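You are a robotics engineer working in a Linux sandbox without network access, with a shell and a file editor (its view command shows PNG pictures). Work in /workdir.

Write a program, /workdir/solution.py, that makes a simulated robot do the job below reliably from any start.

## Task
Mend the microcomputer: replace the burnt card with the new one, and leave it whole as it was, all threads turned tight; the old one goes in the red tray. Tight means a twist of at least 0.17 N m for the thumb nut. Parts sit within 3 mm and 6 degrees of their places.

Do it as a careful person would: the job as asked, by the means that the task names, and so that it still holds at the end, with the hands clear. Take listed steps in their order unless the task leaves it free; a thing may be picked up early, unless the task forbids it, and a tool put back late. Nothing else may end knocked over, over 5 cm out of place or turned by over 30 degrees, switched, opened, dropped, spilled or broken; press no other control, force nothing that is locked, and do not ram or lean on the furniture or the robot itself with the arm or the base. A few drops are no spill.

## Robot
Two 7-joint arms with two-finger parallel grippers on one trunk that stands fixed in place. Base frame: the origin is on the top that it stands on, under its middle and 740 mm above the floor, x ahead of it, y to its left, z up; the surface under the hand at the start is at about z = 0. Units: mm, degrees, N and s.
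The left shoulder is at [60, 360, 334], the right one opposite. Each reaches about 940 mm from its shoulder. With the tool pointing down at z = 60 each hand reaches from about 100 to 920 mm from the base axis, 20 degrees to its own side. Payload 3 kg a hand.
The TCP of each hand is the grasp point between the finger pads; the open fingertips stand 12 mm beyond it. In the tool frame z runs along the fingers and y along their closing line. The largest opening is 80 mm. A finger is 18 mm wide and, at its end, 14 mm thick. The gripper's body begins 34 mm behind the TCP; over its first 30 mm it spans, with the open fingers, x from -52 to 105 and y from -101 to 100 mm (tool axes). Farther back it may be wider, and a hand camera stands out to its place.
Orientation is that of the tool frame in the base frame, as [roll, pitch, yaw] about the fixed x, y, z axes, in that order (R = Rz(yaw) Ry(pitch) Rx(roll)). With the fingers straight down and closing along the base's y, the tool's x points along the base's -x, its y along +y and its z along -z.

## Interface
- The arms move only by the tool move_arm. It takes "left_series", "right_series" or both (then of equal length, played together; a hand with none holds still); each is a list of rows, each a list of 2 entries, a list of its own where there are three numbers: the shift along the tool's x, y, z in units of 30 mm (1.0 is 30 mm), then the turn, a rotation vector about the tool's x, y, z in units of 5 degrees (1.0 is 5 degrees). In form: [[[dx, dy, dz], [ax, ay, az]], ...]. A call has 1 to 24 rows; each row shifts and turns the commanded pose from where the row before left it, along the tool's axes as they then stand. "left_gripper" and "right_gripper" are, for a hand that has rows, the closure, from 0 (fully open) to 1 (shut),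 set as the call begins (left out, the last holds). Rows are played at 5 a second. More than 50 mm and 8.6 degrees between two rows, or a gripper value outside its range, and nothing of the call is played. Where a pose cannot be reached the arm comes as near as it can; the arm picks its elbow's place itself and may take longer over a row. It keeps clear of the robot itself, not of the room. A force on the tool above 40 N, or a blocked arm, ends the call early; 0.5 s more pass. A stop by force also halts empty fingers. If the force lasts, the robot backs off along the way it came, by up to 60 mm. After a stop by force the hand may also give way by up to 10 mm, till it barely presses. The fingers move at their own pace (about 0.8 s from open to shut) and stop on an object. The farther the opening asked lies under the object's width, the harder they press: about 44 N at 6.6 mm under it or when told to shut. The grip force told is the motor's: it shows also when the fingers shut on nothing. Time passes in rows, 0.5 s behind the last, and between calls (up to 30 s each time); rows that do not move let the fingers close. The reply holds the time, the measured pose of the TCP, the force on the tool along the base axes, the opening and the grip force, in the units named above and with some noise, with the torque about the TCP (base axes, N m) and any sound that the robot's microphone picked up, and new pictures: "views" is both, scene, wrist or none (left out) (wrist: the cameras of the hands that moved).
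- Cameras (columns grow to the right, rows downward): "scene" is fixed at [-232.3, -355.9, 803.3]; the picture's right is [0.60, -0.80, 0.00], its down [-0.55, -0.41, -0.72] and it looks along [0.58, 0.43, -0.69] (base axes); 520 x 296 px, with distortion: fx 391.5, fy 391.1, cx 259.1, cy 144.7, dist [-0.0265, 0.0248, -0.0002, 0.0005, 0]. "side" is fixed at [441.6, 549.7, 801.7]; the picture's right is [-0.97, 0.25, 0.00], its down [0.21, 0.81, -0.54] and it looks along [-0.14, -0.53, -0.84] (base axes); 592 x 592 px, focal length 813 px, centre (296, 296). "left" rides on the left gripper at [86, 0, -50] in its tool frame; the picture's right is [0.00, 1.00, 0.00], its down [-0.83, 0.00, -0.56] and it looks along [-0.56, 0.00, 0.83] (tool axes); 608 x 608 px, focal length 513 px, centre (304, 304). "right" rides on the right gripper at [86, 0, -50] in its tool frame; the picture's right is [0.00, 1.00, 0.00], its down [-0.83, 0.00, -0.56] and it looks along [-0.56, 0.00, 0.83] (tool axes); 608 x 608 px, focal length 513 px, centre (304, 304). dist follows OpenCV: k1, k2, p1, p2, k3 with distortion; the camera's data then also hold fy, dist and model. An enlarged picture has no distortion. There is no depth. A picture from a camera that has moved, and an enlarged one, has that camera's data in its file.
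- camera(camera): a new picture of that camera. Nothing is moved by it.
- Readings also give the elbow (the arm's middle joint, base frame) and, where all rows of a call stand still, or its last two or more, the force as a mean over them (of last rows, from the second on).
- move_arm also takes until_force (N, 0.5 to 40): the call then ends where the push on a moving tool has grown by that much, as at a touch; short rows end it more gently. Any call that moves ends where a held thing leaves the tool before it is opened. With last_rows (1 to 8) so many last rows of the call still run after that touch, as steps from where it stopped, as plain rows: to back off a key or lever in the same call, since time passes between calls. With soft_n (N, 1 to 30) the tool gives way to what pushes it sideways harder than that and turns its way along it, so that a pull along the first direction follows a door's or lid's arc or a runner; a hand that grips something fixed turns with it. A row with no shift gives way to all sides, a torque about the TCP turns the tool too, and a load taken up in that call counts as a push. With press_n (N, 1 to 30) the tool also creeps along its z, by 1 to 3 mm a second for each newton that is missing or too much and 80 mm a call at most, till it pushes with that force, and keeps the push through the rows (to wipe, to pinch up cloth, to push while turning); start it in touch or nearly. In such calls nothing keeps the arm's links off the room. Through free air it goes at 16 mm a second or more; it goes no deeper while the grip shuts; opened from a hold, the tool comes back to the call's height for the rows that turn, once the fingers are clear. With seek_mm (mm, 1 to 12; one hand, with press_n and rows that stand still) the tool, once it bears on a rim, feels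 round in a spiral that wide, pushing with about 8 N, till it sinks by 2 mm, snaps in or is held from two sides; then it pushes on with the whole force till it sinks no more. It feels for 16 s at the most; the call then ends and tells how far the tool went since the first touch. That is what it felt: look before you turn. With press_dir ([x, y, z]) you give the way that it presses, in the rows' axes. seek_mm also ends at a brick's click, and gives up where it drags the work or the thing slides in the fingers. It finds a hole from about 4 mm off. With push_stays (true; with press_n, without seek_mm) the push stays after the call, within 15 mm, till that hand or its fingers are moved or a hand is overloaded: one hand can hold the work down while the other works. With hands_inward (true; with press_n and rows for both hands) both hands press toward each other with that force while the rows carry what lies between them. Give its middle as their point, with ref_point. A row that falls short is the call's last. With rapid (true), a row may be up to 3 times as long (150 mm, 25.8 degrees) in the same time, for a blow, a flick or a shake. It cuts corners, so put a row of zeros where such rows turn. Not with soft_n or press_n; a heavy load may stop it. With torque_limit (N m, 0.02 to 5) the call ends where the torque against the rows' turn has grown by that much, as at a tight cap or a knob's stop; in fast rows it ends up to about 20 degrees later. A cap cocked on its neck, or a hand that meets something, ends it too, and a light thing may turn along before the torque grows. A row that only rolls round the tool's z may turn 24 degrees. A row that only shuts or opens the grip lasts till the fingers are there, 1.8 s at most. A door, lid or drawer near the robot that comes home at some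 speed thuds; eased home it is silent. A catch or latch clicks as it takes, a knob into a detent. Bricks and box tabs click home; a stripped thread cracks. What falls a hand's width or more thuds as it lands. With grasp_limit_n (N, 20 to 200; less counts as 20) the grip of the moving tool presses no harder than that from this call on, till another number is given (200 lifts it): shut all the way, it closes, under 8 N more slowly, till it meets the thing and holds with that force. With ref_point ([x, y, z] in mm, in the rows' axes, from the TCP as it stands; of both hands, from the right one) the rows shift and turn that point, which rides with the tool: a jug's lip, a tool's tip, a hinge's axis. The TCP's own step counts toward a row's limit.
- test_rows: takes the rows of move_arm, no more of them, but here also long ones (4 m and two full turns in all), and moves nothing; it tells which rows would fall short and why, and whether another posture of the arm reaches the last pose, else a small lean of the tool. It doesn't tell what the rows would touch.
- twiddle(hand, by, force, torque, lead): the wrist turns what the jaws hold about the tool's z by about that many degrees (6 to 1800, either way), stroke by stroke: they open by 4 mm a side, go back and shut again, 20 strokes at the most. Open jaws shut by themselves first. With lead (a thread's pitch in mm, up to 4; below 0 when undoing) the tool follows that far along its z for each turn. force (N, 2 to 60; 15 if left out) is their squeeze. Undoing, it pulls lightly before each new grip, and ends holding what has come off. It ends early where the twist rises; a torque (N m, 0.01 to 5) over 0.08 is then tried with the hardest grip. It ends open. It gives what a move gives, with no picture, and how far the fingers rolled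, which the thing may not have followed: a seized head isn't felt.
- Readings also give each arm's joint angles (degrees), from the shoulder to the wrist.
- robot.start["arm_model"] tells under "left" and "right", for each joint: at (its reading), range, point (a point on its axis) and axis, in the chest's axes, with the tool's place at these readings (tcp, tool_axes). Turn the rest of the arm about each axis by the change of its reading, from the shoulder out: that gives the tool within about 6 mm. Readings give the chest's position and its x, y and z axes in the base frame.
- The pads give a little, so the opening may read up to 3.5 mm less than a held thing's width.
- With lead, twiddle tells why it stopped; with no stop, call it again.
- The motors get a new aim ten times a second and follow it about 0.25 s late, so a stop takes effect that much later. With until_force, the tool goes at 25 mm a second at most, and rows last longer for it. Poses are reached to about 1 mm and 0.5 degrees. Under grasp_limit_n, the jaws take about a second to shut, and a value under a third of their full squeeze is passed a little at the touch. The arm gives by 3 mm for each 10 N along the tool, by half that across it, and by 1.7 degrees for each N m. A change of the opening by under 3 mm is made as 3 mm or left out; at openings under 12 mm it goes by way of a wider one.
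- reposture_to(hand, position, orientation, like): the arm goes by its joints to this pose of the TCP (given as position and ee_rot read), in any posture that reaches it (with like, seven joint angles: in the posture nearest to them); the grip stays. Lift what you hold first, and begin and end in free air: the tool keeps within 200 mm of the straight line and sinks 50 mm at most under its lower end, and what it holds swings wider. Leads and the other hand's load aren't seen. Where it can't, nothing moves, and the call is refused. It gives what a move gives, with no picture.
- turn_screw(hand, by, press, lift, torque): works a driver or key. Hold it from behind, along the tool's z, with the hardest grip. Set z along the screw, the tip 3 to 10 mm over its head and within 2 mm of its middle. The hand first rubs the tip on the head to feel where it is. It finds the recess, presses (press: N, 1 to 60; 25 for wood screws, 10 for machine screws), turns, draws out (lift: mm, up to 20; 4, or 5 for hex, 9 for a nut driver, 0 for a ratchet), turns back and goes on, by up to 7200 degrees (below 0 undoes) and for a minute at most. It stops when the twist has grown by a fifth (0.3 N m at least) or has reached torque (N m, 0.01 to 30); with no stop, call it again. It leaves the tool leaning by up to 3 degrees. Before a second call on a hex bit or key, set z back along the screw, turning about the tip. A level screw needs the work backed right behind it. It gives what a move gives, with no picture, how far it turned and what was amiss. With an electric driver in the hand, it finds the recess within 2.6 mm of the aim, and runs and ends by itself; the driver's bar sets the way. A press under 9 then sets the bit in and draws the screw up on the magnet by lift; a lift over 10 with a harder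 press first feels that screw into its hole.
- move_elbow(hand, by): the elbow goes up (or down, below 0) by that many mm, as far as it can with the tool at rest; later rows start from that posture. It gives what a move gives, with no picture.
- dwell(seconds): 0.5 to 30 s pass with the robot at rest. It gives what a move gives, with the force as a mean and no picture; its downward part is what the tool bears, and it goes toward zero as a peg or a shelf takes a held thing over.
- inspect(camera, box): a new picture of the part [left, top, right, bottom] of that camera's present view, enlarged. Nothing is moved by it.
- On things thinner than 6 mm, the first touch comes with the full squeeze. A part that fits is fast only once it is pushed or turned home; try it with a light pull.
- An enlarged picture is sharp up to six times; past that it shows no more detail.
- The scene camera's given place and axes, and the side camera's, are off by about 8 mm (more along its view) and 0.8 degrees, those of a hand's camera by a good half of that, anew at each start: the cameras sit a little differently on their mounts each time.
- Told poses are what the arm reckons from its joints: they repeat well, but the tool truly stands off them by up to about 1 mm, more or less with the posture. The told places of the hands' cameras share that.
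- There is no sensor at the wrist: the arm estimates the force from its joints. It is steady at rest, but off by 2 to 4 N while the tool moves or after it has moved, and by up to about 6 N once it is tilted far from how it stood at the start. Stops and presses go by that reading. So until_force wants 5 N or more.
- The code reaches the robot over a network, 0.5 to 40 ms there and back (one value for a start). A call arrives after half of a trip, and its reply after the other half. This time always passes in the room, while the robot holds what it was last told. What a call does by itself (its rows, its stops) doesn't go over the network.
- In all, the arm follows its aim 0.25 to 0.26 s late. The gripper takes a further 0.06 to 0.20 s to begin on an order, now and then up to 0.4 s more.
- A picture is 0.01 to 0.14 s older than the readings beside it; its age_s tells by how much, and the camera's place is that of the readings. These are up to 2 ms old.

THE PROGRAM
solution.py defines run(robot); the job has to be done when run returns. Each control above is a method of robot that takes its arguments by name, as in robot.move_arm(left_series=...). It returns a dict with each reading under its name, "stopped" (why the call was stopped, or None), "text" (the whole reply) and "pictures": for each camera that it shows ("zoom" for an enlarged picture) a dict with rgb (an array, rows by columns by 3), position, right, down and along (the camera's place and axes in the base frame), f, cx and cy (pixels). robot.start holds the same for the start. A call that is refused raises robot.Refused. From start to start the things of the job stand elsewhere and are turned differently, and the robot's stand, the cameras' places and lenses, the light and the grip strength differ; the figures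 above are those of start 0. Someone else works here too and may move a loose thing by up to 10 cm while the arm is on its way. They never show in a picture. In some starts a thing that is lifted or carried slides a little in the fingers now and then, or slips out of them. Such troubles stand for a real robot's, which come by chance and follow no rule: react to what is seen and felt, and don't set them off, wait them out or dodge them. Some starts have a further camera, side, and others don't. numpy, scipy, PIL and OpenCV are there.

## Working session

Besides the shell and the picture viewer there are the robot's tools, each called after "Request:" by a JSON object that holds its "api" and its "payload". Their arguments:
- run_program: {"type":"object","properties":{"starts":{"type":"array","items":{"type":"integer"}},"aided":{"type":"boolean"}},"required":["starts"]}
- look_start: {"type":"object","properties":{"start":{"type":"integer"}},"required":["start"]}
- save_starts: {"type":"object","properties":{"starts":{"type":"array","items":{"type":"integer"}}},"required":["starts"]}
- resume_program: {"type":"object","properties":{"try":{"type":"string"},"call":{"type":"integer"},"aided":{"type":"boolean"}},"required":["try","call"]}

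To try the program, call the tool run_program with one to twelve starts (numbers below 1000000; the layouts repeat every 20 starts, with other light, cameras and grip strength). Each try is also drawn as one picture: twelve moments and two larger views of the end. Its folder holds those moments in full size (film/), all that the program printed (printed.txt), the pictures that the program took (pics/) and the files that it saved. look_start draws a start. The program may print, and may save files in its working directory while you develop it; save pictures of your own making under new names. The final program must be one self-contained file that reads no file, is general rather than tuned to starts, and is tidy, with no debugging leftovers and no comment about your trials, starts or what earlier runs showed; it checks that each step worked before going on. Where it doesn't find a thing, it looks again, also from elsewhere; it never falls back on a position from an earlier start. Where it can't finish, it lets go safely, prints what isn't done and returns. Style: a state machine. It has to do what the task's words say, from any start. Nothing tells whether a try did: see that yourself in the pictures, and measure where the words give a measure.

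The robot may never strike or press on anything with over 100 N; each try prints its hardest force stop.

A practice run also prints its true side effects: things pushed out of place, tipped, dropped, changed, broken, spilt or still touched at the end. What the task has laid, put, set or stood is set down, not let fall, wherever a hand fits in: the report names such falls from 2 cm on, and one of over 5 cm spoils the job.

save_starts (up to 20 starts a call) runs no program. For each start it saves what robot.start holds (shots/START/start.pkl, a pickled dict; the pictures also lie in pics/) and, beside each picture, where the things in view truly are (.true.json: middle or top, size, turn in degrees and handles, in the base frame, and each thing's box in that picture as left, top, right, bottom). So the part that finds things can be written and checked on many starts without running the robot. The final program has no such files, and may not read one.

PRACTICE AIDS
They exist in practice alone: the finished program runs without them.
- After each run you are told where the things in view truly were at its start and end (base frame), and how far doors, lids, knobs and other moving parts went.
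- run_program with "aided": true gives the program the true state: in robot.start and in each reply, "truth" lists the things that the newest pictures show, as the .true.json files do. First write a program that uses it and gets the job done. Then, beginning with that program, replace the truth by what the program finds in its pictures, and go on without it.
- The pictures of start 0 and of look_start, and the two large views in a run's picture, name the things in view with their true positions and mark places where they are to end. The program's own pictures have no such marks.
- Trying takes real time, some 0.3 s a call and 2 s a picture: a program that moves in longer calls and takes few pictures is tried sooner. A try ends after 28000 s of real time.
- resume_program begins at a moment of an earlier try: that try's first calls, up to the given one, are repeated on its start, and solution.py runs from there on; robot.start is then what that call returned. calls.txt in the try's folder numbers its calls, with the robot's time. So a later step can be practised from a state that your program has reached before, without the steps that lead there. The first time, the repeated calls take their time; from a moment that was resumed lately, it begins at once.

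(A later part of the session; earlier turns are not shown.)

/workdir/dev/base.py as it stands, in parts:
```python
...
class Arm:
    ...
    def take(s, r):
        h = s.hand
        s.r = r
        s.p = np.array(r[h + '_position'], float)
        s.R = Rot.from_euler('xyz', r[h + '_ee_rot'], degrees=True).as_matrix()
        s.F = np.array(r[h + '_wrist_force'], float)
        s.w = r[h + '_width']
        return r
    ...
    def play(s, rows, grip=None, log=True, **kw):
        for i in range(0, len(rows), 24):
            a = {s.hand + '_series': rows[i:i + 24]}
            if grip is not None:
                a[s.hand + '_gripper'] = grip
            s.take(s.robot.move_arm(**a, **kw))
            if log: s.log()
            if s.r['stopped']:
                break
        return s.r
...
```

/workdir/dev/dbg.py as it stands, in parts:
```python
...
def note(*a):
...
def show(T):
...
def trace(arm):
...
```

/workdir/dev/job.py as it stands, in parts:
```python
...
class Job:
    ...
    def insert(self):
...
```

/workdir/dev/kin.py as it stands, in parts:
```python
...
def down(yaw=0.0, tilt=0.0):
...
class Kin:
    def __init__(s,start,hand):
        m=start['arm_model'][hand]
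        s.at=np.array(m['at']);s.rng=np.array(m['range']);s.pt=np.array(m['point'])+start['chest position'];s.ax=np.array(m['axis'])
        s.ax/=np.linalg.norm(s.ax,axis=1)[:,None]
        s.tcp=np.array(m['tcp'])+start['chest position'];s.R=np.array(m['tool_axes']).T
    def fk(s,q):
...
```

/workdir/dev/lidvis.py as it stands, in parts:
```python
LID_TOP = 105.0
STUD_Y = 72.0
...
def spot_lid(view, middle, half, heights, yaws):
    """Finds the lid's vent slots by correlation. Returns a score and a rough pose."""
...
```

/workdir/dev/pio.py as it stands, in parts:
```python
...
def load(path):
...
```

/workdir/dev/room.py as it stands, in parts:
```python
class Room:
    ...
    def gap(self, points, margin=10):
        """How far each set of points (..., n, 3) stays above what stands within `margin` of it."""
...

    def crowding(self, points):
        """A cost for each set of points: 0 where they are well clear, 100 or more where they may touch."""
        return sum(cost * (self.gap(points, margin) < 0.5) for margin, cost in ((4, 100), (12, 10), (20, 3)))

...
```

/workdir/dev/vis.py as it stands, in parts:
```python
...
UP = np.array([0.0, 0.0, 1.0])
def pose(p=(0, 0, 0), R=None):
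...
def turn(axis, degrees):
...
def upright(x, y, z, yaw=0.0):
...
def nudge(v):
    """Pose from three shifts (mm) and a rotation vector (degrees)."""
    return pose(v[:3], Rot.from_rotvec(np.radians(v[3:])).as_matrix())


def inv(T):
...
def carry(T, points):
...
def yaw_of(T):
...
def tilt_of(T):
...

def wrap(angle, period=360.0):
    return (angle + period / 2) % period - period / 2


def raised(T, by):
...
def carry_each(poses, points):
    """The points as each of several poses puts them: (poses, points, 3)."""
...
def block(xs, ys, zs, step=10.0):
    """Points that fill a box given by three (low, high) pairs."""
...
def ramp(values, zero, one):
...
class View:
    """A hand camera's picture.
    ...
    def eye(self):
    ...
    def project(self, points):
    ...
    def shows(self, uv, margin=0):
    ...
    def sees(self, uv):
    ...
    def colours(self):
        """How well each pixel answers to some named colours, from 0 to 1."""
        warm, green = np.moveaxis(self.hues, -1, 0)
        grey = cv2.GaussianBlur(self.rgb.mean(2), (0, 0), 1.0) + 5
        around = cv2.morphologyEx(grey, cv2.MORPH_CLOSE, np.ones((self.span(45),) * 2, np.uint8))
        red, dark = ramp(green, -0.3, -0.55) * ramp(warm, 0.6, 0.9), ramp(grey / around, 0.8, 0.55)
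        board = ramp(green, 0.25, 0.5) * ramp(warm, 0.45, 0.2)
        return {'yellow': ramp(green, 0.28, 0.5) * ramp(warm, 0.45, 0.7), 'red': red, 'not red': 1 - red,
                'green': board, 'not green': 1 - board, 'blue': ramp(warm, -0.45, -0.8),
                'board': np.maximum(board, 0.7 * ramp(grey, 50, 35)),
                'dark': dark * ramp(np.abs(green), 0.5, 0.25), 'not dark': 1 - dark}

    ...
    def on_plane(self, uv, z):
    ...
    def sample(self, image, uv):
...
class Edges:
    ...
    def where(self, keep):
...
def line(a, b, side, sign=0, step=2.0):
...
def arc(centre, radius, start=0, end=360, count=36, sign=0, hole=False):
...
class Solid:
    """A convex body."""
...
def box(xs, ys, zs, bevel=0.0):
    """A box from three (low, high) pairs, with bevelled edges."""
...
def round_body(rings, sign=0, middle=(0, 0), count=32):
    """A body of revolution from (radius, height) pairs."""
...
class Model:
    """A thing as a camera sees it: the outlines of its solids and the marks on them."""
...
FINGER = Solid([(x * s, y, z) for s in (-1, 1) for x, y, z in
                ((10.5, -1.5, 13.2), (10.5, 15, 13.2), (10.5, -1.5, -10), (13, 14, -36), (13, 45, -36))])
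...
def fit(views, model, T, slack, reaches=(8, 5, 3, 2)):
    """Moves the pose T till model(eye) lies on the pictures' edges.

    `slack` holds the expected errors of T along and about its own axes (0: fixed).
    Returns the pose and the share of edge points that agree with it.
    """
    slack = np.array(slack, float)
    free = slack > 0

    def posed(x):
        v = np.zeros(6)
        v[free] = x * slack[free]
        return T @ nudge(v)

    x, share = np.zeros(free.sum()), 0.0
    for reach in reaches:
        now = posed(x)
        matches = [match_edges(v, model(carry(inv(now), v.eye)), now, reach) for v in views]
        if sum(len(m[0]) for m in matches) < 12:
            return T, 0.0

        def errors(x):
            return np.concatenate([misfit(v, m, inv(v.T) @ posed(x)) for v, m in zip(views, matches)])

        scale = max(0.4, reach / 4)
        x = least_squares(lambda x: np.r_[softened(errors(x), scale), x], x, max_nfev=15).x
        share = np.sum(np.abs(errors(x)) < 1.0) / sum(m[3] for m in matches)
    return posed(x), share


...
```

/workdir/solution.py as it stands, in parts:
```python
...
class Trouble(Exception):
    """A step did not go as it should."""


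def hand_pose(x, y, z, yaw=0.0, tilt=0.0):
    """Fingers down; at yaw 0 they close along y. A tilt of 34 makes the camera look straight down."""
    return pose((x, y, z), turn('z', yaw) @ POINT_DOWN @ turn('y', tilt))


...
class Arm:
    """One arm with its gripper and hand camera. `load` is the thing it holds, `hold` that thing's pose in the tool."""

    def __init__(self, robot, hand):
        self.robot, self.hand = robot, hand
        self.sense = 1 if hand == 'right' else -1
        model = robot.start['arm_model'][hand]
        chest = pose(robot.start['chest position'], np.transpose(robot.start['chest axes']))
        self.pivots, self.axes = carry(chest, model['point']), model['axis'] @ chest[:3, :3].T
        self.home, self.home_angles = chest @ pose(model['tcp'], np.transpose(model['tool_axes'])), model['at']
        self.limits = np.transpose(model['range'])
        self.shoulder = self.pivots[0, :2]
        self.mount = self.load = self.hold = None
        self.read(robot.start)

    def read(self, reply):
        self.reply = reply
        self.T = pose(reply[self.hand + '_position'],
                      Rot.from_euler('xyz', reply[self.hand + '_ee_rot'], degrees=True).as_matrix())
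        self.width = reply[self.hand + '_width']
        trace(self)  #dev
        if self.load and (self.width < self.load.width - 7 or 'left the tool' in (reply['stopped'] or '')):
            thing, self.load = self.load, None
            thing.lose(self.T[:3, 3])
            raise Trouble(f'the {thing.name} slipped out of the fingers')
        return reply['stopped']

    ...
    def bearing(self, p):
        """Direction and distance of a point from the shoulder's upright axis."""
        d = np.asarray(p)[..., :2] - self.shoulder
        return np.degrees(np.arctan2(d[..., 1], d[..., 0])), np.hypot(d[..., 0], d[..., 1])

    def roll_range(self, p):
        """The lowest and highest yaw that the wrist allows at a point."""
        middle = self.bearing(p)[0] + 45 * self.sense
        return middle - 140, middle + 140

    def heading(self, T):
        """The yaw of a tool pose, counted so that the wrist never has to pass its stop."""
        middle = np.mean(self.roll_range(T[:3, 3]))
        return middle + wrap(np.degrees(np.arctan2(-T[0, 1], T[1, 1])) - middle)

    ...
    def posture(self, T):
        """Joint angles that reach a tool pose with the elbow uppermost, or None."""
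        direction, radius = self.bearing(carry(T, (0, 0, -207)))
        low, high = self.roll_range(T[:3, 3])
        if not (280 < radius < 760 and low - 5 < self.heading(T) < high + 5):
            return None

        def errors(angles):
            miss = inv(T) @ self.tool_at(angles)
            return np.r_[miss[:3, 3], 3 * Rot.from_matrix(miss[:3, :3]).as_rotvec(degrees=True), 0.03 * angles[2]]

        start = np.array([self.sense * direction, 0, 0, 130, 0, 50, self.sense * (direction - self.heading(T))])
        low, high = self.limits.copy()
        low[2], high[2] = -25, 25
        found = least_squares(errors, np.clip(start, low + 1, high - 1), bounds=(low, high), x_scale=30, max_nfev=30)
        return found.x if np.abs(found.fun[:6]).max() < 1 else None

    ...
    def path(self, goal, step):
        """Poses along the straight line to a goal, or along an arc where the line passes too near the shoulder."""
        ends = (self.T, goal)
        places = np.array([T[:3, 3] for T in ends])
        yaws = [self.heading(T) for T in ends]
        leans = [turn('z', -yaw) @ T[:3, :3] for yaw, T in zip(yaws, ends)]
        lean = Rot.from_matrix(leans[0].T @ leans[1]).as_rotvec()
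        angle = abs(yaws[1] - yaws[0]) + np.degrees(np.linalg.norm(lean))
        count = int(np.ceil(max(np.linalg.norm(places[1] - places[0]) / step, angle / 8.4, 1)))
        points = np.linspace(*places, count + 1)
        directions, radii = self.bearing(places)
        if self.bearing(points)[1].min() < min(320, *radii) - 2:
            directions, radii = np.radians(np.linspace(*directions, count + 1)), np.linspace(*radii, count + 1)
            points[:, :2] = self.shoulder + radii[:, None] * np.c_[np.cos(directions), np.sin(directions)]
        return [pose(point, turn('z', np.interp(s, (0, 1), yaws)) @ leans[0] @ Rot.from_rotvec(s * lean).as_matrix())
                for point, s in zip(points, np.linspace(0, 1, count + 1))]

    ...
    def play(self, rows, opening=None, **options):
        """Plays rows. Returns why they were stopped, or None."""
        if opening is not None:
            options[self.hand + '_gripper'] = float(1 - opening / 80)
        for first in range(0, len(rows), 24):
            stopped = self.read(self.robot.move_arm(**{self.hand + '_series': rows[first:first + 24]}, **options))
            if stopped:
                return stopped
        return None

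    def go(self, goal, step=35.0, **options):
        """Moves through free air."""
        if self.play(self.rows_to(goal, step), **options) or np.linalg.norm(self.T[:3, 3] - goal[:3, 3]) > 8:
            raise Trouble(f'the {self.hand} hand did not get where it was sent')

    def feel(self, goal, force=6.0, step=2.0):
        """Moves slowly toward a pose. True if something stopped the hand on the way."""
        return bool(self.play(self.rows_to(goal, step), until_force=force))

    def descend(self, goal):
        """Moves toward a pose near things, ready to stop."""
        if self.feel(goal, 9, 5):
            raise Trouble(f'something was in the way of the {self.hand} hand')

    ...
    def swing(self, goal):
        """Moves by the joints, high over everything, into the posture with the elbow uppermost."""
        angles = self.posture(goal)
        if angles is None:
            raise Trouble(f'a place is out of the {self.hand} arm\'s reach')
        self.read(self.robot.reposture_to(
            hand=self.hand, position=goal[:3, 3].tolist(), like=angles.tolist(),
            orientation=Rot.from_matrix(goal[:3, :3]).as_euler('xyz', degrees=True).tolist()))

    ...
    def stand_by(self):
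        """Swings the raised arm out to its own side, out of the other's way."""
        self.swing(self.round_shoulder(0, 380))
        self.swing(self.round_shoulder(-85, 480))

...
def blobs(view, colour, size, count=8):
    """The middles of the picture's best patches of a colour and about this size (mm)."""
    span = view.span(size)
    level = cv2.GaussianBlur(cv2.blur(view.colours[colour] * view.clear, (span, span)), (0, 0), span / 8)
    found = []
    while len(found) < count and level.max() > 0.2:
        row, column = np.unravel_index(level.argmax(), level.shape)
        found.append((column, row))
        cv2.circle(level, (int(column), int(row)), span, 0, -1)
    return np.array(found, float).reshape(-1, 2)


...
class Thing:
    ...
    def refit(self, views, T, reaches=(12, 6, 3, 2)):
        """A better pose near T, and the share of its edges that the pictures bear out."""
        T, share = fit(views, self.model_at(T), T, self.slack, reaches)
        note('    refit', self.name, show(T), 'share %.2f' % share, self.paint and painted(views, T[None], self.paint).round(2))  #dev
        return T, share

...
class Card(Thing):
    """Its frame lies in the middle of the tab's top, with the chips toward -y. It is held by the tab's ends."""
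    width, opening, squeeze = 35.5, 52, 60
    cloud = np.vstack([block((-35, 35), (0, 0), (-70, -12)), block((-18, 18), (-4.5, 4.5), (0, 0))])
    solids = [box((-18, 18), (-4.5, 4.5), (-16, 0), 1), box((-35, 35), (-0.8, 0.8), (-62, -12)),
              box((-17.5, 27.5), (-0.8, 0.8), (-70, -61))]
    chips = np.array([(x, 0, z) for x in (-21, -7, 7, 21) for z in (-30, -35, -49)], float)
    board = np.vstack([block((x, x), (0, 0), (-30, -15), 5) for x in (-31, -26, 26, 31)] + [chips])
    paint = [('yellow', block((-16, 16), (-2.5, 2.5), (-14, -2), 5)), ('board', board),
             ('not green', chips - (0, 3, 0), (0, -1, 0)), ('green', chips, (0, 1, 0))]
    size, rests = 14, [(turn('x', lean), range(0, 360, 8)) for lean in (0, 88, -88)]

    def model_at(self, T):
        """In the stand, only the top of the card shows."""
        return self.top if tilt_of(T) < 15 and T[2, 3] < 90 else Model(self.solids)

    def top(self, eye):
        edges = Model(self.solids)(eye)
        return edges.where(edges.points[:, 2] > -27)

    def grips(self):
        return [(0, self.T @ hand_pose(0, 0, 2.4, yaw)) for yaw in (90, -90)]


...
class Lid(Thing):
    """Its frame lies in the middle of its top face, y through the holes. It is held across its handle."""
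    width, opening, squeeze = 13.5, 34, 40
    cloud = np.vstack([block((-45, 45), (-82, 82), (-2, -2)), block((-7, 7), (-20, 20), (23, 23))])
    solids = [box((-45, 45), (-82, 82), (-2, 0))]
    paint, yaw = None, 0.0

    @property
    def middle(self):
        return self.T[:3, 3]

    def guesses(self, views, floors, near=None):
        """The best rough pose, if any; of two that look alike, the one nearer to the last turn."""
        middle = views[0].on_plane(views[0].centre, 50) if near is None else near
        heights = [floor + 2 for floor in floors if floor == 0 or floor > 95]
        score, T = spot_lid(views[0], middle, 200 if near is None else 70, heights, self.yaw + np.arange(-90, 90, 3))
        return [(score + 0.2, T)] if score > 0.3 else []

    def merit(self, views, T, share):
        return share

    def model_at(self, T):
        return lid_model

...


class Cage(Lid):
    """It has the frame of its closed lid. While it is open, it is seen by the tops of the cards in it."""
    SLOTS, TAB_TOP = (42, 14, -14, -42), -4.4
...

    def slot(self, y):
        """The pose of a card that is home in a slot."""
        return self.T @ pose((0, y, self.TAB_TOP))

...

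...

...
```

```bash
cd /workdir/dev && mkdir -p old/v14 && cp vis.py lidvis.py arm.py things.py room.py job.py dbg.py old/v14/ && cat > things.py <<'EOF'


def blobs(view, colour, size, count=8):
    """The middles of the picture's best patches of a colour and about this size (mm)."""
    span = view.span(size)
    level = cv2.GaussianBlur(cv2.blur(view.colours[colour] * view.clear, (span, span)), (0, 0), span / 8)
    found = []
    while len(found) < count and level.max() > 0.15:
        row, column = np.unravel_index(level.argmax(), level.shape)
        found.append((column, row))
        cv2.circle(level, (int(column), int(row)), span, 0, -1)
    return np.array(found, float).reshape(-1, 2)


class Patch:
    """Points of a thing that have a colour. Given a normal, they show only from that side."""

    def __init__(self, colour, points, normal=None, grazing=0.15):
        self.colour, self.points, self.normal, self.grazing = colour, np.array(points, float), normal, grazing

    def shown(self, view, poses):
        """Where the points are at each pose, and how well they face the camera."""
        spots = carry_each(poses, self.points)
        if self.normal is None:
            return spots, 1.0
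        sight = view.eye - spots[:, 0]
        facing = np.sum(sight * (poses[:, :3, :3] @ self.normal), 1) / np.linalg.norm(sight, axis=1)
        return spots, ramp(facing, self.grazing, self.grazing + 0.25)[:, None]


class Halo(Patch):
    """A ring about a point of a thing that always faces the camera."""

    def __init__(self, colour, middle, radius):
        super().__init__(colour, [middle])
        self.ring = arc((0, 0, 0), radius, count=20).points

    def shown(self, view, poses):
        return carry_each(poses, self.points) + self.ring @ view.T[:3, :3].T, 1.0


def painted(views, poses, paint):
    """How well the pictures' colours agree with a list of patches at each of several poses, from 0 to 1."""
    total, weight = 0.3 * np.log(0.3), 0.3
    for view in views:
        for patch in paint:
            spots, facing = patch.shown(view, poses)
            uv = view.project(spots)
            seen = view.sees(uv) * facing
            agreement = np.sum(view.sample(view.colours[patch.colour], uv) * seen, 1) / (seen.sum(1) + 1e-6)
            total, weight = total + seen.mean(1) * np.log(agreement + 0.02), weight + seen.mean(1)
    return np.exp(total / weight)


def orientations(leans, yaws, rolls=(0,)):
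    return np.array([turn('z', yaw) @ turn('x', lean) @ turn('y', roll) for lean in leans for yaw in yaws for roll in rolls])


class Thing:
    """A part of the job. `T` is its pose, or None while it is lost; `last` is the pose it was last known in.

    For finding it, a kind of thing gives its `paint` and `solids`, the `centre` and `size` of its first patch,
    the `heights` at which that may be, and the `turns` it may lie in. For holding it, it gives the `handle` point
    and how far beyond the TCP that should be (`depth`). The fingers close along its x axis.
    """
    slack, axes, halo, twin = (3, 3, 2, 3, 3, 3), [1, 2], [], None

    def __init__(self, name):
        self.name, self.T, self.last = name, None, None

    def lose(self, last=None):
        self.T, self.last = None, self.last if last is None else last

    @property
    def middle(self):
        return carry(self.last, self.centre)

    @property
    def bottom(self):
        return carry(self.last, self.cloud)[:, 2].min()

    def guesses(self, views, near=None, heights=None):
        """Rough poses with their scores, best first: a few at each patch of its colour."""
        colour, found = self.paint[0].colour, []
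        seeds = blobs(views[0], colour, self.size)
        if near is not None:
            seeds = seeds[np.linalg.norm(views[0].on_plane(seeds, near[2]) - near, axis=1) < 75][:4]
        core = [Patch(colour, self.centre + self.size * block(*[(-0.3, 0.3)] * 3, 0.3))] + self.halo
        turns = np.array([pose(-R @ self.centre, R) for R in self.turns])
        for uv in seeds:
            middles = np.array([pose(views[0].on_plane(uv, z) + shift) for z in heights or self.heights
                                for shift in self.size * block((-0.2, 0.2), (-0.2, 0.2), (0, 0), 0.1)])
            middles = middles[np.argsort(-painted(views, middles @ pose(-self.centre), core))[:30]]
            likely = turns[np.argsort(-self.likeness(views, middles[0] @ turns))[:200]]
            poses = (middles[:, None] @ likely).reshape(-1, 4, 4)
            scores = self.likeness(views, poses)
            for _ in range(1 if near is None else 3):
                best = poses[scores.argmax()]
                found.append(self.polish(views, best))
                scores[np.sum(poses[:, :3, self.axes] * best[:3, self.axes], 1).min(1) > 0.9] = 0
        return sorted(found, key=lambda guess: -guess[0])

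    def likeness(self, views, poses):
        """How well the colours agree with each pose; a pose below the bench counts for little."""
        return painted(views, poses, self.paint) * ramp((poses[:, 2, :3] @ self.cloud.T).min(1) + poses[:, 2, 3], -16, -5)

    def polish(self, views, T):
        """The score and the pose near T that the colours bear out best."""
        trials = np.random.default_rng(0).normal(size=(150, 6)) * self.slack * (1, 1, 1, 3, 3, 3)
        about = pose(self.centre)
        for scale in (1.0, 0.7, 0.5, 0.3):
            scores = self.likeness(views, T @ about @ nudge(scale * trials) @ inv(about))
            T = T @ about @ nudge(scale * trials[np.argsort(-scores)[:8]].mean(0)) @ inv(about)
        return self.likeness(views, T[None])[0], T

    def model_at(self, T):
        return Model(self.solids)

    def refit(self, views, T, reaches=(12, 6, 3, 2)):
        """A better pose near T, and how well edges and colours bear it out, from 0 to 1."""
        T, share = fit(views, self.model_at(T), T, self.slack, reaches)
        note('    refit', self.name, show(T), 'share %.2f' % share, self.paint and painted(views, T[None], self.paint).round(2))  #dev
        return share * min(1, painted(views, T[None], self.paint)[0] / 0.6 if self.paint else 1), T

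    def fit_in_hand(self, view, tool, hold):
        """Seeks it round its supposed place between the fingers. Returns the share of edges found and the hold."""
        about = pose(carry(hold, self.handle))
        slides = np.insert(block((-6, 6), (-6, 9), (-21, 21), 3), [1, 2, 3], 0, axis=1)
        slides = slides[np.argsort(np.linalg.norm(slides * (1, 1, 1, 1, 0.5, 1), axis=1))]
        starts = tool @ about @ nudge(slides) @ inv(about) @ hold
        best = (0.0, starts[0])
        for T in self.likely_starts(view, starts):
            T, share = fit([view], self.model_in_hand, T, (1, 3, 3, 5, 1.5, 1.5), (12, 6, 3, 2))
            note('    in hand', show(inv(tool) @ T), 'share %.2f' % share)  #dev
            best = max(best, (share, T), key=lambda found: found[0])
            if best[0] > self.sure:
                break
        return best[0], inv(tool) @ best[1]

    def likely_starts(self, view, starts):
        return starts[:24]

    def grip(self, T, R):
        """The tool pose with the orientation R that takes it at the pose T, the fingertips clear of what it lies on."""
        tool = pose(carry(T, self.handle), R) @ pose((0, 0, -self.depth))
        tips = carry(tool, finger_cloud(self.opening))[:, 2].min()
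        return raised(tool, max(0, carry(T, self.cloud)[:, 2].min() + 1.2 - tips))

    def squared(self, hold):
        """A hold as the closed fingers make it: centred, and with its x axis on their line."""
        x, z = np.array([0, np.copysign(1, hold[1, 0]), 0]), hold[:3, 2] * (1, 0, 1)
        z = z / np.linalg.norm(z)
        return pose(carry(hold, self.handle) * (1, 0, 1), np.column_stack([x, np.cross(z, x), z])) @ pose(-self.handle)


class Tray(Thing):
    FLOOR = 4.0
    rim = np.vstack([block((x, x), (-57, 57), (26, 26)) for x in (-57, 57)]
                    + [block((-57, 57), (y, y), (26, 26)) for y in (-57, 57)])
    cloud = np.vstack([rim, block((-50, 50), (-50, 50), (0, 0), 25)])
    solids = [box((-57.5, 57.5), (-57.5, 57.5), (0, 26), 2)]
    paint = [Patch('red', block((-53, 53), (-53, 53), (24, 24), 13)), Patch('not red', rim * (1.13, 1.13, 1))]
    centre, size, heights, turns = np.array([0, 0, 24]), 90, [24], orientations([0], range(-45, 45, 5))
    slack = (4, 4, 0, 0, 0, 3)


class Card(Thing):
    """Its frame lies in the middle of the tab's top, with the chips toward -y. It is held by the tab's ends."""
    cloud = np.vstack([block((-35, 35), (0, 0), (-70, -12)), block((-18, 18), (-4.5, 4.5), (-16, 0), 18)])
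    solids = [box((-18, 18), (-4.5, 4.5), (-16, 0), 1), box((-35, 35), (-0.8, 0.8), (-62, -12)),
              box((-17.5, 27.5), (-0.8, 0.8), (-70, -61))]
    chips = np.array([(x, 0, z) for x in (-21, -7, 7, 21) for z in (-30, -35, -49)], float)
    board = np.vstack([block((x, x), (0, 0), (-57, -15), 7) for x in (-32, 32)] + [chips])
    paint = [Patch('yellow', block((-16, 16), (-2.5, 2.5), (-14, -2), 5)), Patch('board', board),
             Patch('not green', chips - (0, 3, 0), (0, -1, 0)), Patch('green', chips, (0, 1, 0))]
    centre, size, heights = np.array([0, 0, -8]), 14, range(4, 150, 3)
    turns = np.vstack([orientations((0, 15, -15, 88, -88), range(0, 360, 10)),
                       orientations((30, -30, 50, -50, 70, -70), range(0, 360, 20), range(-90, 91, 30))])
    handle, depth, width, opening, squeeze, pull = np.array([0, 0, -8]), 10.4, 35.5, 52, 60, 20
    rests, model_in_hand, sure = (90, -90), Model(solids), 0.84

    def model_at(self, T):
        """Standing, it is in its stand or in the cage, and only its top shows."""
        return self.top if tilt_of(T) < 25 else Model(self.solids)

    def top(self, eye):
        edges = Model(self.solids)(eye)
        return edges.where(edges.points[:, 2] > -27)

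    def likely_starts(self, view, starts):
        return [starts[0], *starts[np.argsort(-painted([view], starts, self.paint))[:8]], *starts[1:12]]

    def grips(self, T):
        """The fingers may lean any way about the tab's length, and end just short of the board."""
        found = []
        for yaw in (90, -90):
            for lean in range(-120, 121, 5):
                tool = self.grip(T, (T @ hand_pose(0, 0, 0, yaw, lean))[:3, :3])
                finger = carry(inv(T) @ tool, block((-9, 9), (0, 0), (-8, FINGERTIP), 1))
                level = finger[np.abs(finger[:, 1]) < 2, 2]
                if len(level) and tilt_of(tool) > 123:
                    found.append(pose(T[:3, 2] * (-10.9 - level.min())) @ tool)
        return found


class BurntCard(Card):
    paint = [Patch('yellow', block((-16, -8), (-2.5, 2.5), (-14, -2), 4)), Patch('board', Card.board),
             Patch('not green', Card.chips - (0, 3, 0), (0, -1, 0))]
    centre, size = np.array([-12, 0, -8]), 11


class Nut(Thing):
    """Its frame lies in the middle of its top. `side` tells its stud; `height` is how far above its seat it is on it."""
    LENGTH = 17.0
    cloud = np.vstack([arc((0, 0, z), radius, count=16).points for radius, z in ((12, 0), (12, -10), (6.5, -LENGTH))])
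    solids = [round_body(((11.7, 0), (12.6, -0.9), (12.6, -9.4), (11.7, -10.3))), round_body(((6.5, -9.5), (6.5, -LENGTH)))]
    halo = [Halo('not dark', (0, 0, -5), 19)]
    paint = [Patch('dark', np.vstack([arc((0, 0, z), 10.5, count=12).points for z in (-1.5, -8.5)])), *halo,
             Patch('dark', arc((0, 0, 0), 5, count=6).points, (0, 0, 1)),
             Patch('yellow', arc((0, 0, -15.5), 4, count=8).points, (0, 0, -1), -0.3)]
    centre, size, heights = np.array([0, 0, -5]), 18, range(5, 141, 3)
    turns = np.vstack([orientations((0, 180), [0]), orientations((25, 49, 70, 90, 120, 150), range(0, 360, 15))])
    slack, axes = (3, 3, 2, 4, 4, 0), [2]
    handle, depth, width, opening, squeeze, pull = centre, 6.0, 23.5, 36, 30, 6
    rests, sure = (0,), 0.88

    def __init__(self, name, side):
        super().__init__(name)
        self.side, self.height = side, 0.0

    def model_at(self, T):
        return Model(self.solids) if tilt_of(T) > 25 else Model(self.solids[:1])

    def model_in_hand(self, eye):
        return Model(self.solids, [arc((0, 0, 0), 3.9, count=16, hole=True)])(eye)

    def grips(self, T):
        """Any way round; for a nut that lies, also squarely across its axis."""
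        yaws, tilts = list(range(0, 360, 15)), [0, -25, 25, 40, 55]
        if 10 < tilt_of(T) < 170:
            yaws += [np.degrees(np.arctan2(T[1, 2], T[0, 2])) + half for half in (0, 180)]
            tilts += [min(tilt_of(T), 55)]
        return [self.grip(T, hand_pose(0, 0, 0, yaw, tilt)[:3, :3]) for yaw in yaws for tilt in tilts]


class Lid(Thing):
    """Its frame lies in the middle of its top face, y through the holes. It is held across its handle."""
    cloud = np.vstack([block((-45, 45), (-82, 82), (-2, -2)), block((-7, 7), (-20, 20), (23, 23))])
    solids = [box((-45, 45), (-82, 82), (-2, 0))]
    paint, centre, heights = None, np.zeros(3), (2, 12, LID_TOP, LID_TOP + 9)
    handle, depth, width, opening, squeeze, pull = np.array([0, 0, 10]), 5.0, 13.5, 34, 40, 8
    rests, model_in_hand, sure = (0,), staticmethod(lid_model), 0.93

    def guesses(self, views, near=None, heights=None):
        """The best rough pose, if any; of the two that look alike, the one nearer to its last turn."""
        middle, half = (views[0].on_plane(views[0].centre, 50), 200) if near is None else (near, 70)
        yaws = np.arange(-90, 90, 3) + (0 if self.last is None else yaw_of(self.last))
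        score, T = spot_lid(views[0], middle, half, heights or self.heights, yaws)
        return [(score + 0.2, T)] if score > 0.3 else []

    def model_at(self, T):
        return lid_model

    def grips(self, T):
        return [self.grip(T, (T @ hand_pose(0, 0, 0, yaw))[:3, :3]) for yaw in (90, -90)]


class Cage(Lid):
    """It has the frame of its closed lid. While it is open, it is seen by the tops of the cards in it."""
    SLOTS, TAB_TOP = (42, 14, -14, -42), -4.4
    cloud = np.vstack([block((-54, 54), (-82, 82), (-LID_TOP, -LID_TOP)), block((-54, 54), (-82, 82), (-75, -75)),
                       block((-44, 44), (-78, 78), (-3, -3)), [(0, STUD_Y, 12), (0, -STUD_Y, 12)]])
    tabs = [Patch('red', block((-16, 16), (40, 44), (-18, -6), 5)), Patch('blue', block((-16, 16), (-16, -12), (-18, -6), 5))]
    centre, size, turns, slack = np.array([0, 42, -12]), 14, orientations([0], range(0, 360, 4)), (3, 3, 0, 0, 0, 2)
    closed, filled = True, SLOTS

    @property
    def paint(self):
        return None if self.closed else self.tabs

    def slot(self, y):
        """The pose of a card that is home in a slot."""
        return self.T @ pose((0, y, self.TAB_TOP))

    def model_at(self, T):
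        return lid_model if self.closed else self.card_tops

    def card_tops(self, eye):
        tops = [Solid(solid.corners + (0, y, self.TAB_TOP)) for y in self.filled for solid in Card.solids[:2]]
        edges = Model(tops, screens=[box((-43, 43), (y - 7, y + 7), (-80, -3)) for y in (-STUD_Y, STUD_Y)])(eye)
        return edges.where(edges.points[:, 2] > -24)

    def guesses(self, views, near=None, heights=None):
        if self.closed:
            return Lid.guesses(self, views, near, [LID_TOP])
        return Thing.guesses(self, views, near, [LID_TOP + self.centre[2]])
EOF
python - <<'EOF'
import re
s=open('/workdir/dev/vis.py').read()
s=s.replace('''    """Pose from three shifts (mm) and a rotation vector (degrees)."""
    return pose(v[:3], Rot.from_rotvec(np.radians(v[3:])).as_matrix())
''','''    """Pose from three shifts (mm) and a rotation vector (degrees); several poses from rows of them."""
    v = np.asarray(v, float)
    T = np.tile(np.eye(4), v.shape[:-1] + (1, 1))
    T[..., :3, 3], T[..., :3, :3] = v[..., :3], Rot.from_rotvec(np.radians(v[..., 3:])).as_matrix()
    return T
''')
s=s.replace('''def wrap(angle''','''def angle_between(A, B):
    return np.degrees(np.arccos(np.clip((np.trace(A[:3, :3].T @ B[:3, :3]) - 1) / 2, -1, 1)))


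def wrap(angle''')
open('/workdir/dev/vis.py','w').write(s)
EOF
cat > arm.py <<'EOF'


POINT_DOWN = turn('y', 180)
STILL = [[0, 0, 0], [0, 0, 0]]
FINGERTIP = 13.3
HAND_BODY = np.vstack([block((-20, 20), (-101, 101), (-34, -34), 20), block((-52, -52), (-18, 18), (-85, -45), 20),
                       block((70, 105), (-15, 15), (-36, -36), 18), block((-30, 30), (-101, 101), (-100, -100), 40)]
                      + [arc((0, 0, z), radius, count=16).points for radius, z in ((88, -105), (70, -170), (70, -250))])


class Trouble(Exception):
    """A step did not go as it should."""


def hand_pose(x, y, z, yaw=0.0, tilt=0.0):
    """Fingers down; at yaw 0 they close along y. A tilt of 34 makes the camera look straight down."""
    return pose((x, y, z), turn('z', yaw) @ POINT_DOWN @ turn('y', tilt))


def lean_of(hold):
    """The tilt of the hand at which a thing held like this is upright."""
    return np.degrees(np.arctan2(hold[0, 2], -hold[2, 2]))


def finger_cloud(opening):
    finger = block((-9, 9), (opening / 2 + 2, opening / 2 + 14), (-8, FINGERTIP), 12)
    return np.vstack([finger, finger * (1, -1, 1)])


class Arm:
    """One arm with its gripper and hand camera. `load` is the thing it holds, `hold` that thing's pose in the tool."""

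    def __init__(self, robot, hand):
        self.robot, self.hand = robot, hand
        self.sense = 1 if hand == 'right' else -1
        model = robot.start['arm_model'][hand]
        chest = pose(robot.start['chest position'], np.transpose(robot.start['chest axes']))
        self.pivots, self.axes = carry(chest, model['point']), model['axis'] @ chest[:3, :3].T
        self.home, self.home_angles = chest @ pose(model['tcp'], np.transpose(model['tool_axes'])), model['at']
        self.limits = np.transpose(model['range'])
        self.shoulder = self.pivots[0, :2]
        self.mount = self.load = self.hold = None
        self.barred, self.twisted = [], False
        self.read(robot.start)

    def read(self, reply):
        self.reply = reply
        self.T = pose(reply[self.hand + '_position'],
                      Rot.from_euler('xyz', reply[self.hand + '_ee_rot'], degrees=True).as_matrix())
        self.width = reply[self.hand + '_width']
        trace(self)  #dev
        if self.load and (self.width < self.load.width - 8 or 'left the tool' in (reply['stopped'] or '')):
            thing, self.load = self.load, None
            thing.lose(self.T @ self.hold)
            raise Trouble(f'the {thing.name} slipped out of the fingers')
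        return reply['stopped']

    @property
    def z(self):
        return self.T[2, 3]

    @property
    def cloud(self):
        """Points on the hand and its load, in the tool frame."""
        return np.vstack([HAND_BODY, finger_cloud(self.width)] + ([carry(self.hold, self.load.cloud)] if self.load else []))

    def bearing(self, p):
        """Direction and distance of a point from the shoulder's upright axis."""
        d = np.asarray(p)[..., :2] - self.shoulder
        return np.degrees(np.arctan2(d[..., 1], d[..., 0])), np.hypot(d[..., 0], d[..., 1])

    def roll_range(self, p):
        """The lowest and highest yaw that the wrist allows at a point."""
        middle = self.bearing(p)[0] + 45 * self.sense
        return middle - 140, middle + 140

    def heading(self, T):
        """The yaw of a tool pose, counted so that the wrist never has to pass its stop."""
        middle = np.mean(self.roll_range(T[..., :3, 3]), 0)
        return middle + wrap(np.degrees(np.arctan2(-T[..., 0, 1], T[..., 1, 1])) - middle)

    def strain(self, T):
        """A cost for tool poses near the limits of the arm or near the robot itself; infinite beyond the limits."""
        wrist = T[..., :3, 3] - 207 * T[..., :3, 2]
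        radius = self.bearing(wrist)[1]
        trunk, other = (np.linalg.norm(wrist[..., :2] - place, axis=-1) for place in (0, self.shoulder * (1, -1)))
        roll = np.abs(self.heading(T) - np.mean(self.roll_range(T[..., :3, 3]), 0))
        cost = (10 * (ramp(radius, 325, 280) + ramp(radius, 690, 760) + ramp(roll, 115, 145)) + roll / 60
                + 20 * (ramp(trunk, 160, 110) + ramp(other, 270, 190)))
        return np.where((radius > 280) & (radius < 760) & (roll < 145), cost, np.inf)

    def tool_at(self, angles):
        T = pose()
        turns = Rot.from_rotvec(self.axes * np.subtract(angles, self.home_angles)[:, None], degrees=True)
        for pivot, R in zip(self.pivots, turns.as_matrix()):
            T = T @ pose(pivot - R @ pivot, R)
        return T @ self.home

    def posture(self, T):
        """Joint angles that reach a tool pose with the elbow uppermost, or None."""
        if np.isinf(self.strain(T)):
            return None

        def errors(angles):
            miss = inv(T) @ self.tool_at(angles)
            return np.r_[miss[:3, 3], 3 * Rot.from_matrix(miss[:3, :3]).as_rotvec(degrees=True), 0.03 * angles[2]]

        direction = self.bearing(carry(T, (0, 0, -207)))[0]
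        start = np.array([self.sense * direction, 0, 0, 130, 0, 50, self.sense * (direction - self.heading(T))])
        low, high = self.limits.copy()
        low[2], high[2] = -25, 25
        found = least_squares(errors, np.clip(start, low + 1, high - 1), bounds=(low, high), x_scale=30, max_nfev=30)
        return found.x if np.abs(found.fun[:6]).max() < 1 else None

    def reaches(self, T):
        """True if the arm can come down on a pose, and has not fallen short of one like it before."""
        if any(np.linalg.norm((T - other)[:2, 3]) < 45 and angle_between(T, other) < 22 for other in self.barred):
            return False
        return self.posture(T) is not None and self.posture(raised(T, 70)) is not None

    def path(self, goal, step, finer=1):
        """Poses along the straight line to a goal, or along an arc where the line passes too near the shoulder."""
        ends = (self.T, goal)
        places = np.array([T[:3, 3] for T in ends])
        yaws = [self.heading(T) for T in ends]
        leans = [turn('z', -yaw) @ T[:3, :3] for yaw, T in zip(yaws, ends)]
        lean = Rot.from_matrix(leans[0].T @ leans[1]).as_rotvec()
        angle = abs(yaws[1] - yaws[0]) + np.degrees(np.linalg.norm(lean))
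        count = finer * int(np.ceil(max(np.linalg.norm(places[1] - places[0]) / step, angle / 8.4, 1)))
        points = np.linspace(*places, count + 1)
        directions, radii = self.bearing(places)
        if self.bearing(points)[1].min() < min(320, *radii) - 2:
            directions, radii = np.radians(np.linspace(*directions, count + 1)), np.linspace(*radii, count + 1)
            points[:, :2] = self.shoulder + radii[:, None] * np.c_[np.cos(directions), np.sin(directions)]
        return np.array([pose(point, turn('z', np.interp(s, (0, 1), yaws)) @ leans[0] @ Rot.from_rotvec(s * lean).as_matrix())
                         for point, s in zip(points, np.linspace(0, 1, count + 1))])

    def play(self, rows, opening=None, **options):
        """Plays rows. Returns why they were stopped, or None."""
        if opening is not None:
            options[self.hand + '_gripper'] = float(1 - opening / 80)
        for first in range(0, len(rows), 24):
            stopped = self.read(self.robot.move_arm(**{self.hand + '_series': rows[first:first + 24]}, **options))
            if stopped:
                return stopped
        return None

    def follow(self, path, step, **options):
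        """Moves from the present pose through all of a path but its first pose. True if something stopped the hand."""
        poses, rows = [self.T], []
        for T in path[1:]:
            count = int(np.ceil(np.linalg.norm((T - poses[-1])[:3, 3]) / (1.3 * step))) or 1
            turned = Rot.from_matrix(poses[-1][:3, :3].T @ T[:3, :3]).as_rotvec() / count
            for point in np.linspace(poses[-1][:3, 3], T[:3, 3], count + 1)[1:]:
                rows.append([(carry(inv(poses[-1]), point) / 30).tolist(), (np.degrees(turned) / 5).tolist()])
                poses.append(pose(point, poses[-1][:3, :3] @ Rot.from_rotvec(turned).as_matrix()))
        if self.play(rows, **options):
            return True
        if np.linalg.norm((self.T - path[-1])[:3, 3]) > 8 or angle_between(self.T, path[-1]) > 5:
            self.barred, self.twisted = self.barred + [path[-1]], True
            raise Trouble(f'the {self.hand} hand did not get where it was sent')
        return False

    def go_along(self, path, step, **options):
        if self.follow(path, step, **options):
            raise Trouble(f'something was in the way of the {self.hand} hand')

    def go(self, goal, step=35.0, **options):
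        """Moves through free air."""
        self.go_along(self.path(goal, step), step, **options)

    def descend(self, goal):
        """Moves toward a pose near things, ready to stop."""
        self.go(goal, 5, until_force=9)

    def feel(self, goal, force=6.0, step=2.0):
        """Moves slowly toward a pose. True if something stopped the hand on the way."""
        return self.follow(self.path(goal, step), step, until_force=force)

    def rise(self, z, step=35.0):
        if self.z < z - 1:
            self.go(raised(self.T, z - self.z), step)

    def swing(self, goal):
        """Moves by the joints, high over everything, into the posture with the elbow uppermost."""
        angles = self.posture(goal)
        if angles is None:
            raise Trouble(f'a place is out of the {self.hand} arm\'s reach')
        self.read(self.robot.reposture_to(
            hand=self.hand, position=goal[:3, 3].tolist(), like=angles.tolist(),
            orientation=Rot.from_matrix(goal[:3, :3]).as_euler('xyz', degrees=True).tolist()))
        self.twisted = False

    def round_shoulder(self, direction, radius):
        x, y = self.shoulder + radius * turn('z', direction * self.sense)[:2, 0]
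        return hand_pose(x, y, 400, direction * self.sense)

    def stand_by(self):
        """Swings the raised arm out to its own side, out of the other's way."""
        self.swing(self.round_shoulder(0, 380))
        self.swing(self.round_shoulder(-85, 480))

    def roll_to(self, yaw, **options):
        """Turns about the fingers' axis. Returns why it was stopped, or None."""
        degrees = self.heading(self.T) - yaw
        count = int(np.ceil(abs(degrees) / 23.9)) or 1
        return self.play([[[0, 0, 0], [0, 0, degrees / count / 5]]] * count, **options)

    def open(self, opening):
        self.load = None
        self.play([STILL], opening)

    def shut(self, thing):
        """Grips a thing. True if the fingers stopped at about its width."""
        self.play([STILL], 0, grasp_limit_n=thing.squeeze)
        return -7.5 < self.width - thing.width < 4

    def look(self):
        return View(self.robot.camera(camera=self.hand)['pictures'][self.hand], self.mount, self.screens())

    def screens(self, with_load=True):
        """The fingers and the load as solids with their poses."""
        fingers = [(FINGER, self.T @ pose(R=turn('z', side)) @ pose((0, self.width / 2, 0))) for side in (0, 180)]
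        return fingers + [(solid, self.T @ self.hold) for solid in (self.load.solids if self.load and with_load else ())]
EOF
python - <<'EOF'
s=open('/workdir/dev/room.py').read()
i=s.index('    def crowding(')
s=s[:i]+'''    def crowding(self, tools, opening):
        """A cost for each tool pose: 0 where the hand is well clear of everything, 50 or more where it may touch."""
        body, fingers = carry_each(tools, HAND_BODY), carry_each(tools, finger_cloud(opening))
        return sum(cost * (self.gap(body, margin) < 4) + cost / 2 * (self.gap(fingers, margin) < 0.5)
                   for margin, cost in ((4, 100), (12, 10), (20, 3)))

    def safe_heights(self, tools, cloud):
        """For each tool pose, the height at which a cloud (tool frame) is well clear of what is below it."""
        points = carry_each(tools, cloud) - tools[:, None, 2:3, 3] * UP
        return np.minimum(np.maximum(15 - self.gap(points), 30 - points[..., 2].min(1)), 350)

    def free_spot(self, uses, footprint, opening):
        """The best shift and turn along the bench for a thing's footprint and the (arm, tool pose) pairs that go with it."""
        places = np.dstack([self.xy, np.zeros(self.SHAPE)])[::4, ::4].reshape(-1, 3)
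        frames = nudge([(*place, 0, 0, yaw) for place in places[self.gap(places, 30) > -1] for yaw in range(0, 360, 15)])
        arm, tools = uses[0][0], frames @ uses[0][1]
        costs = (np.linalg.norm((tools - arm.T)[:, :2, 3], axis=1) + 0.6 * np.abs(arm.heading(tools) - arm.heading(arm.T))
                 + 8 * sum(user.strain(frames @ T) for user, T in uses))
        order = np.argsort(costs)[:np.isfinite(costs).sum()]
        for some in np.array_split(order, len(order) // 4000 + 1):
            under = carry_each(frames[some], footprint * (1, 1, 0))
            crowding = sum(self.crowding(frames[some] @ T, opening) for _, T in uses)
            crowding = crowding + sum(cost * (self.gap(under, margin) < -1) for margin, cost in ((16, 100), (28, 8), (44, 4)))
            best = np.argsort(costs[some] + 12 * crowding)
            for frame in frames[some][best[crowding[best] < 30][:40]]:
                if all(user.reaches(frame @ T) for user, T in uses):
                    return frame
        return None
'''
open('/workdir/dev/room.py','w').write(s)
EOF
```

```text
(no output)
```

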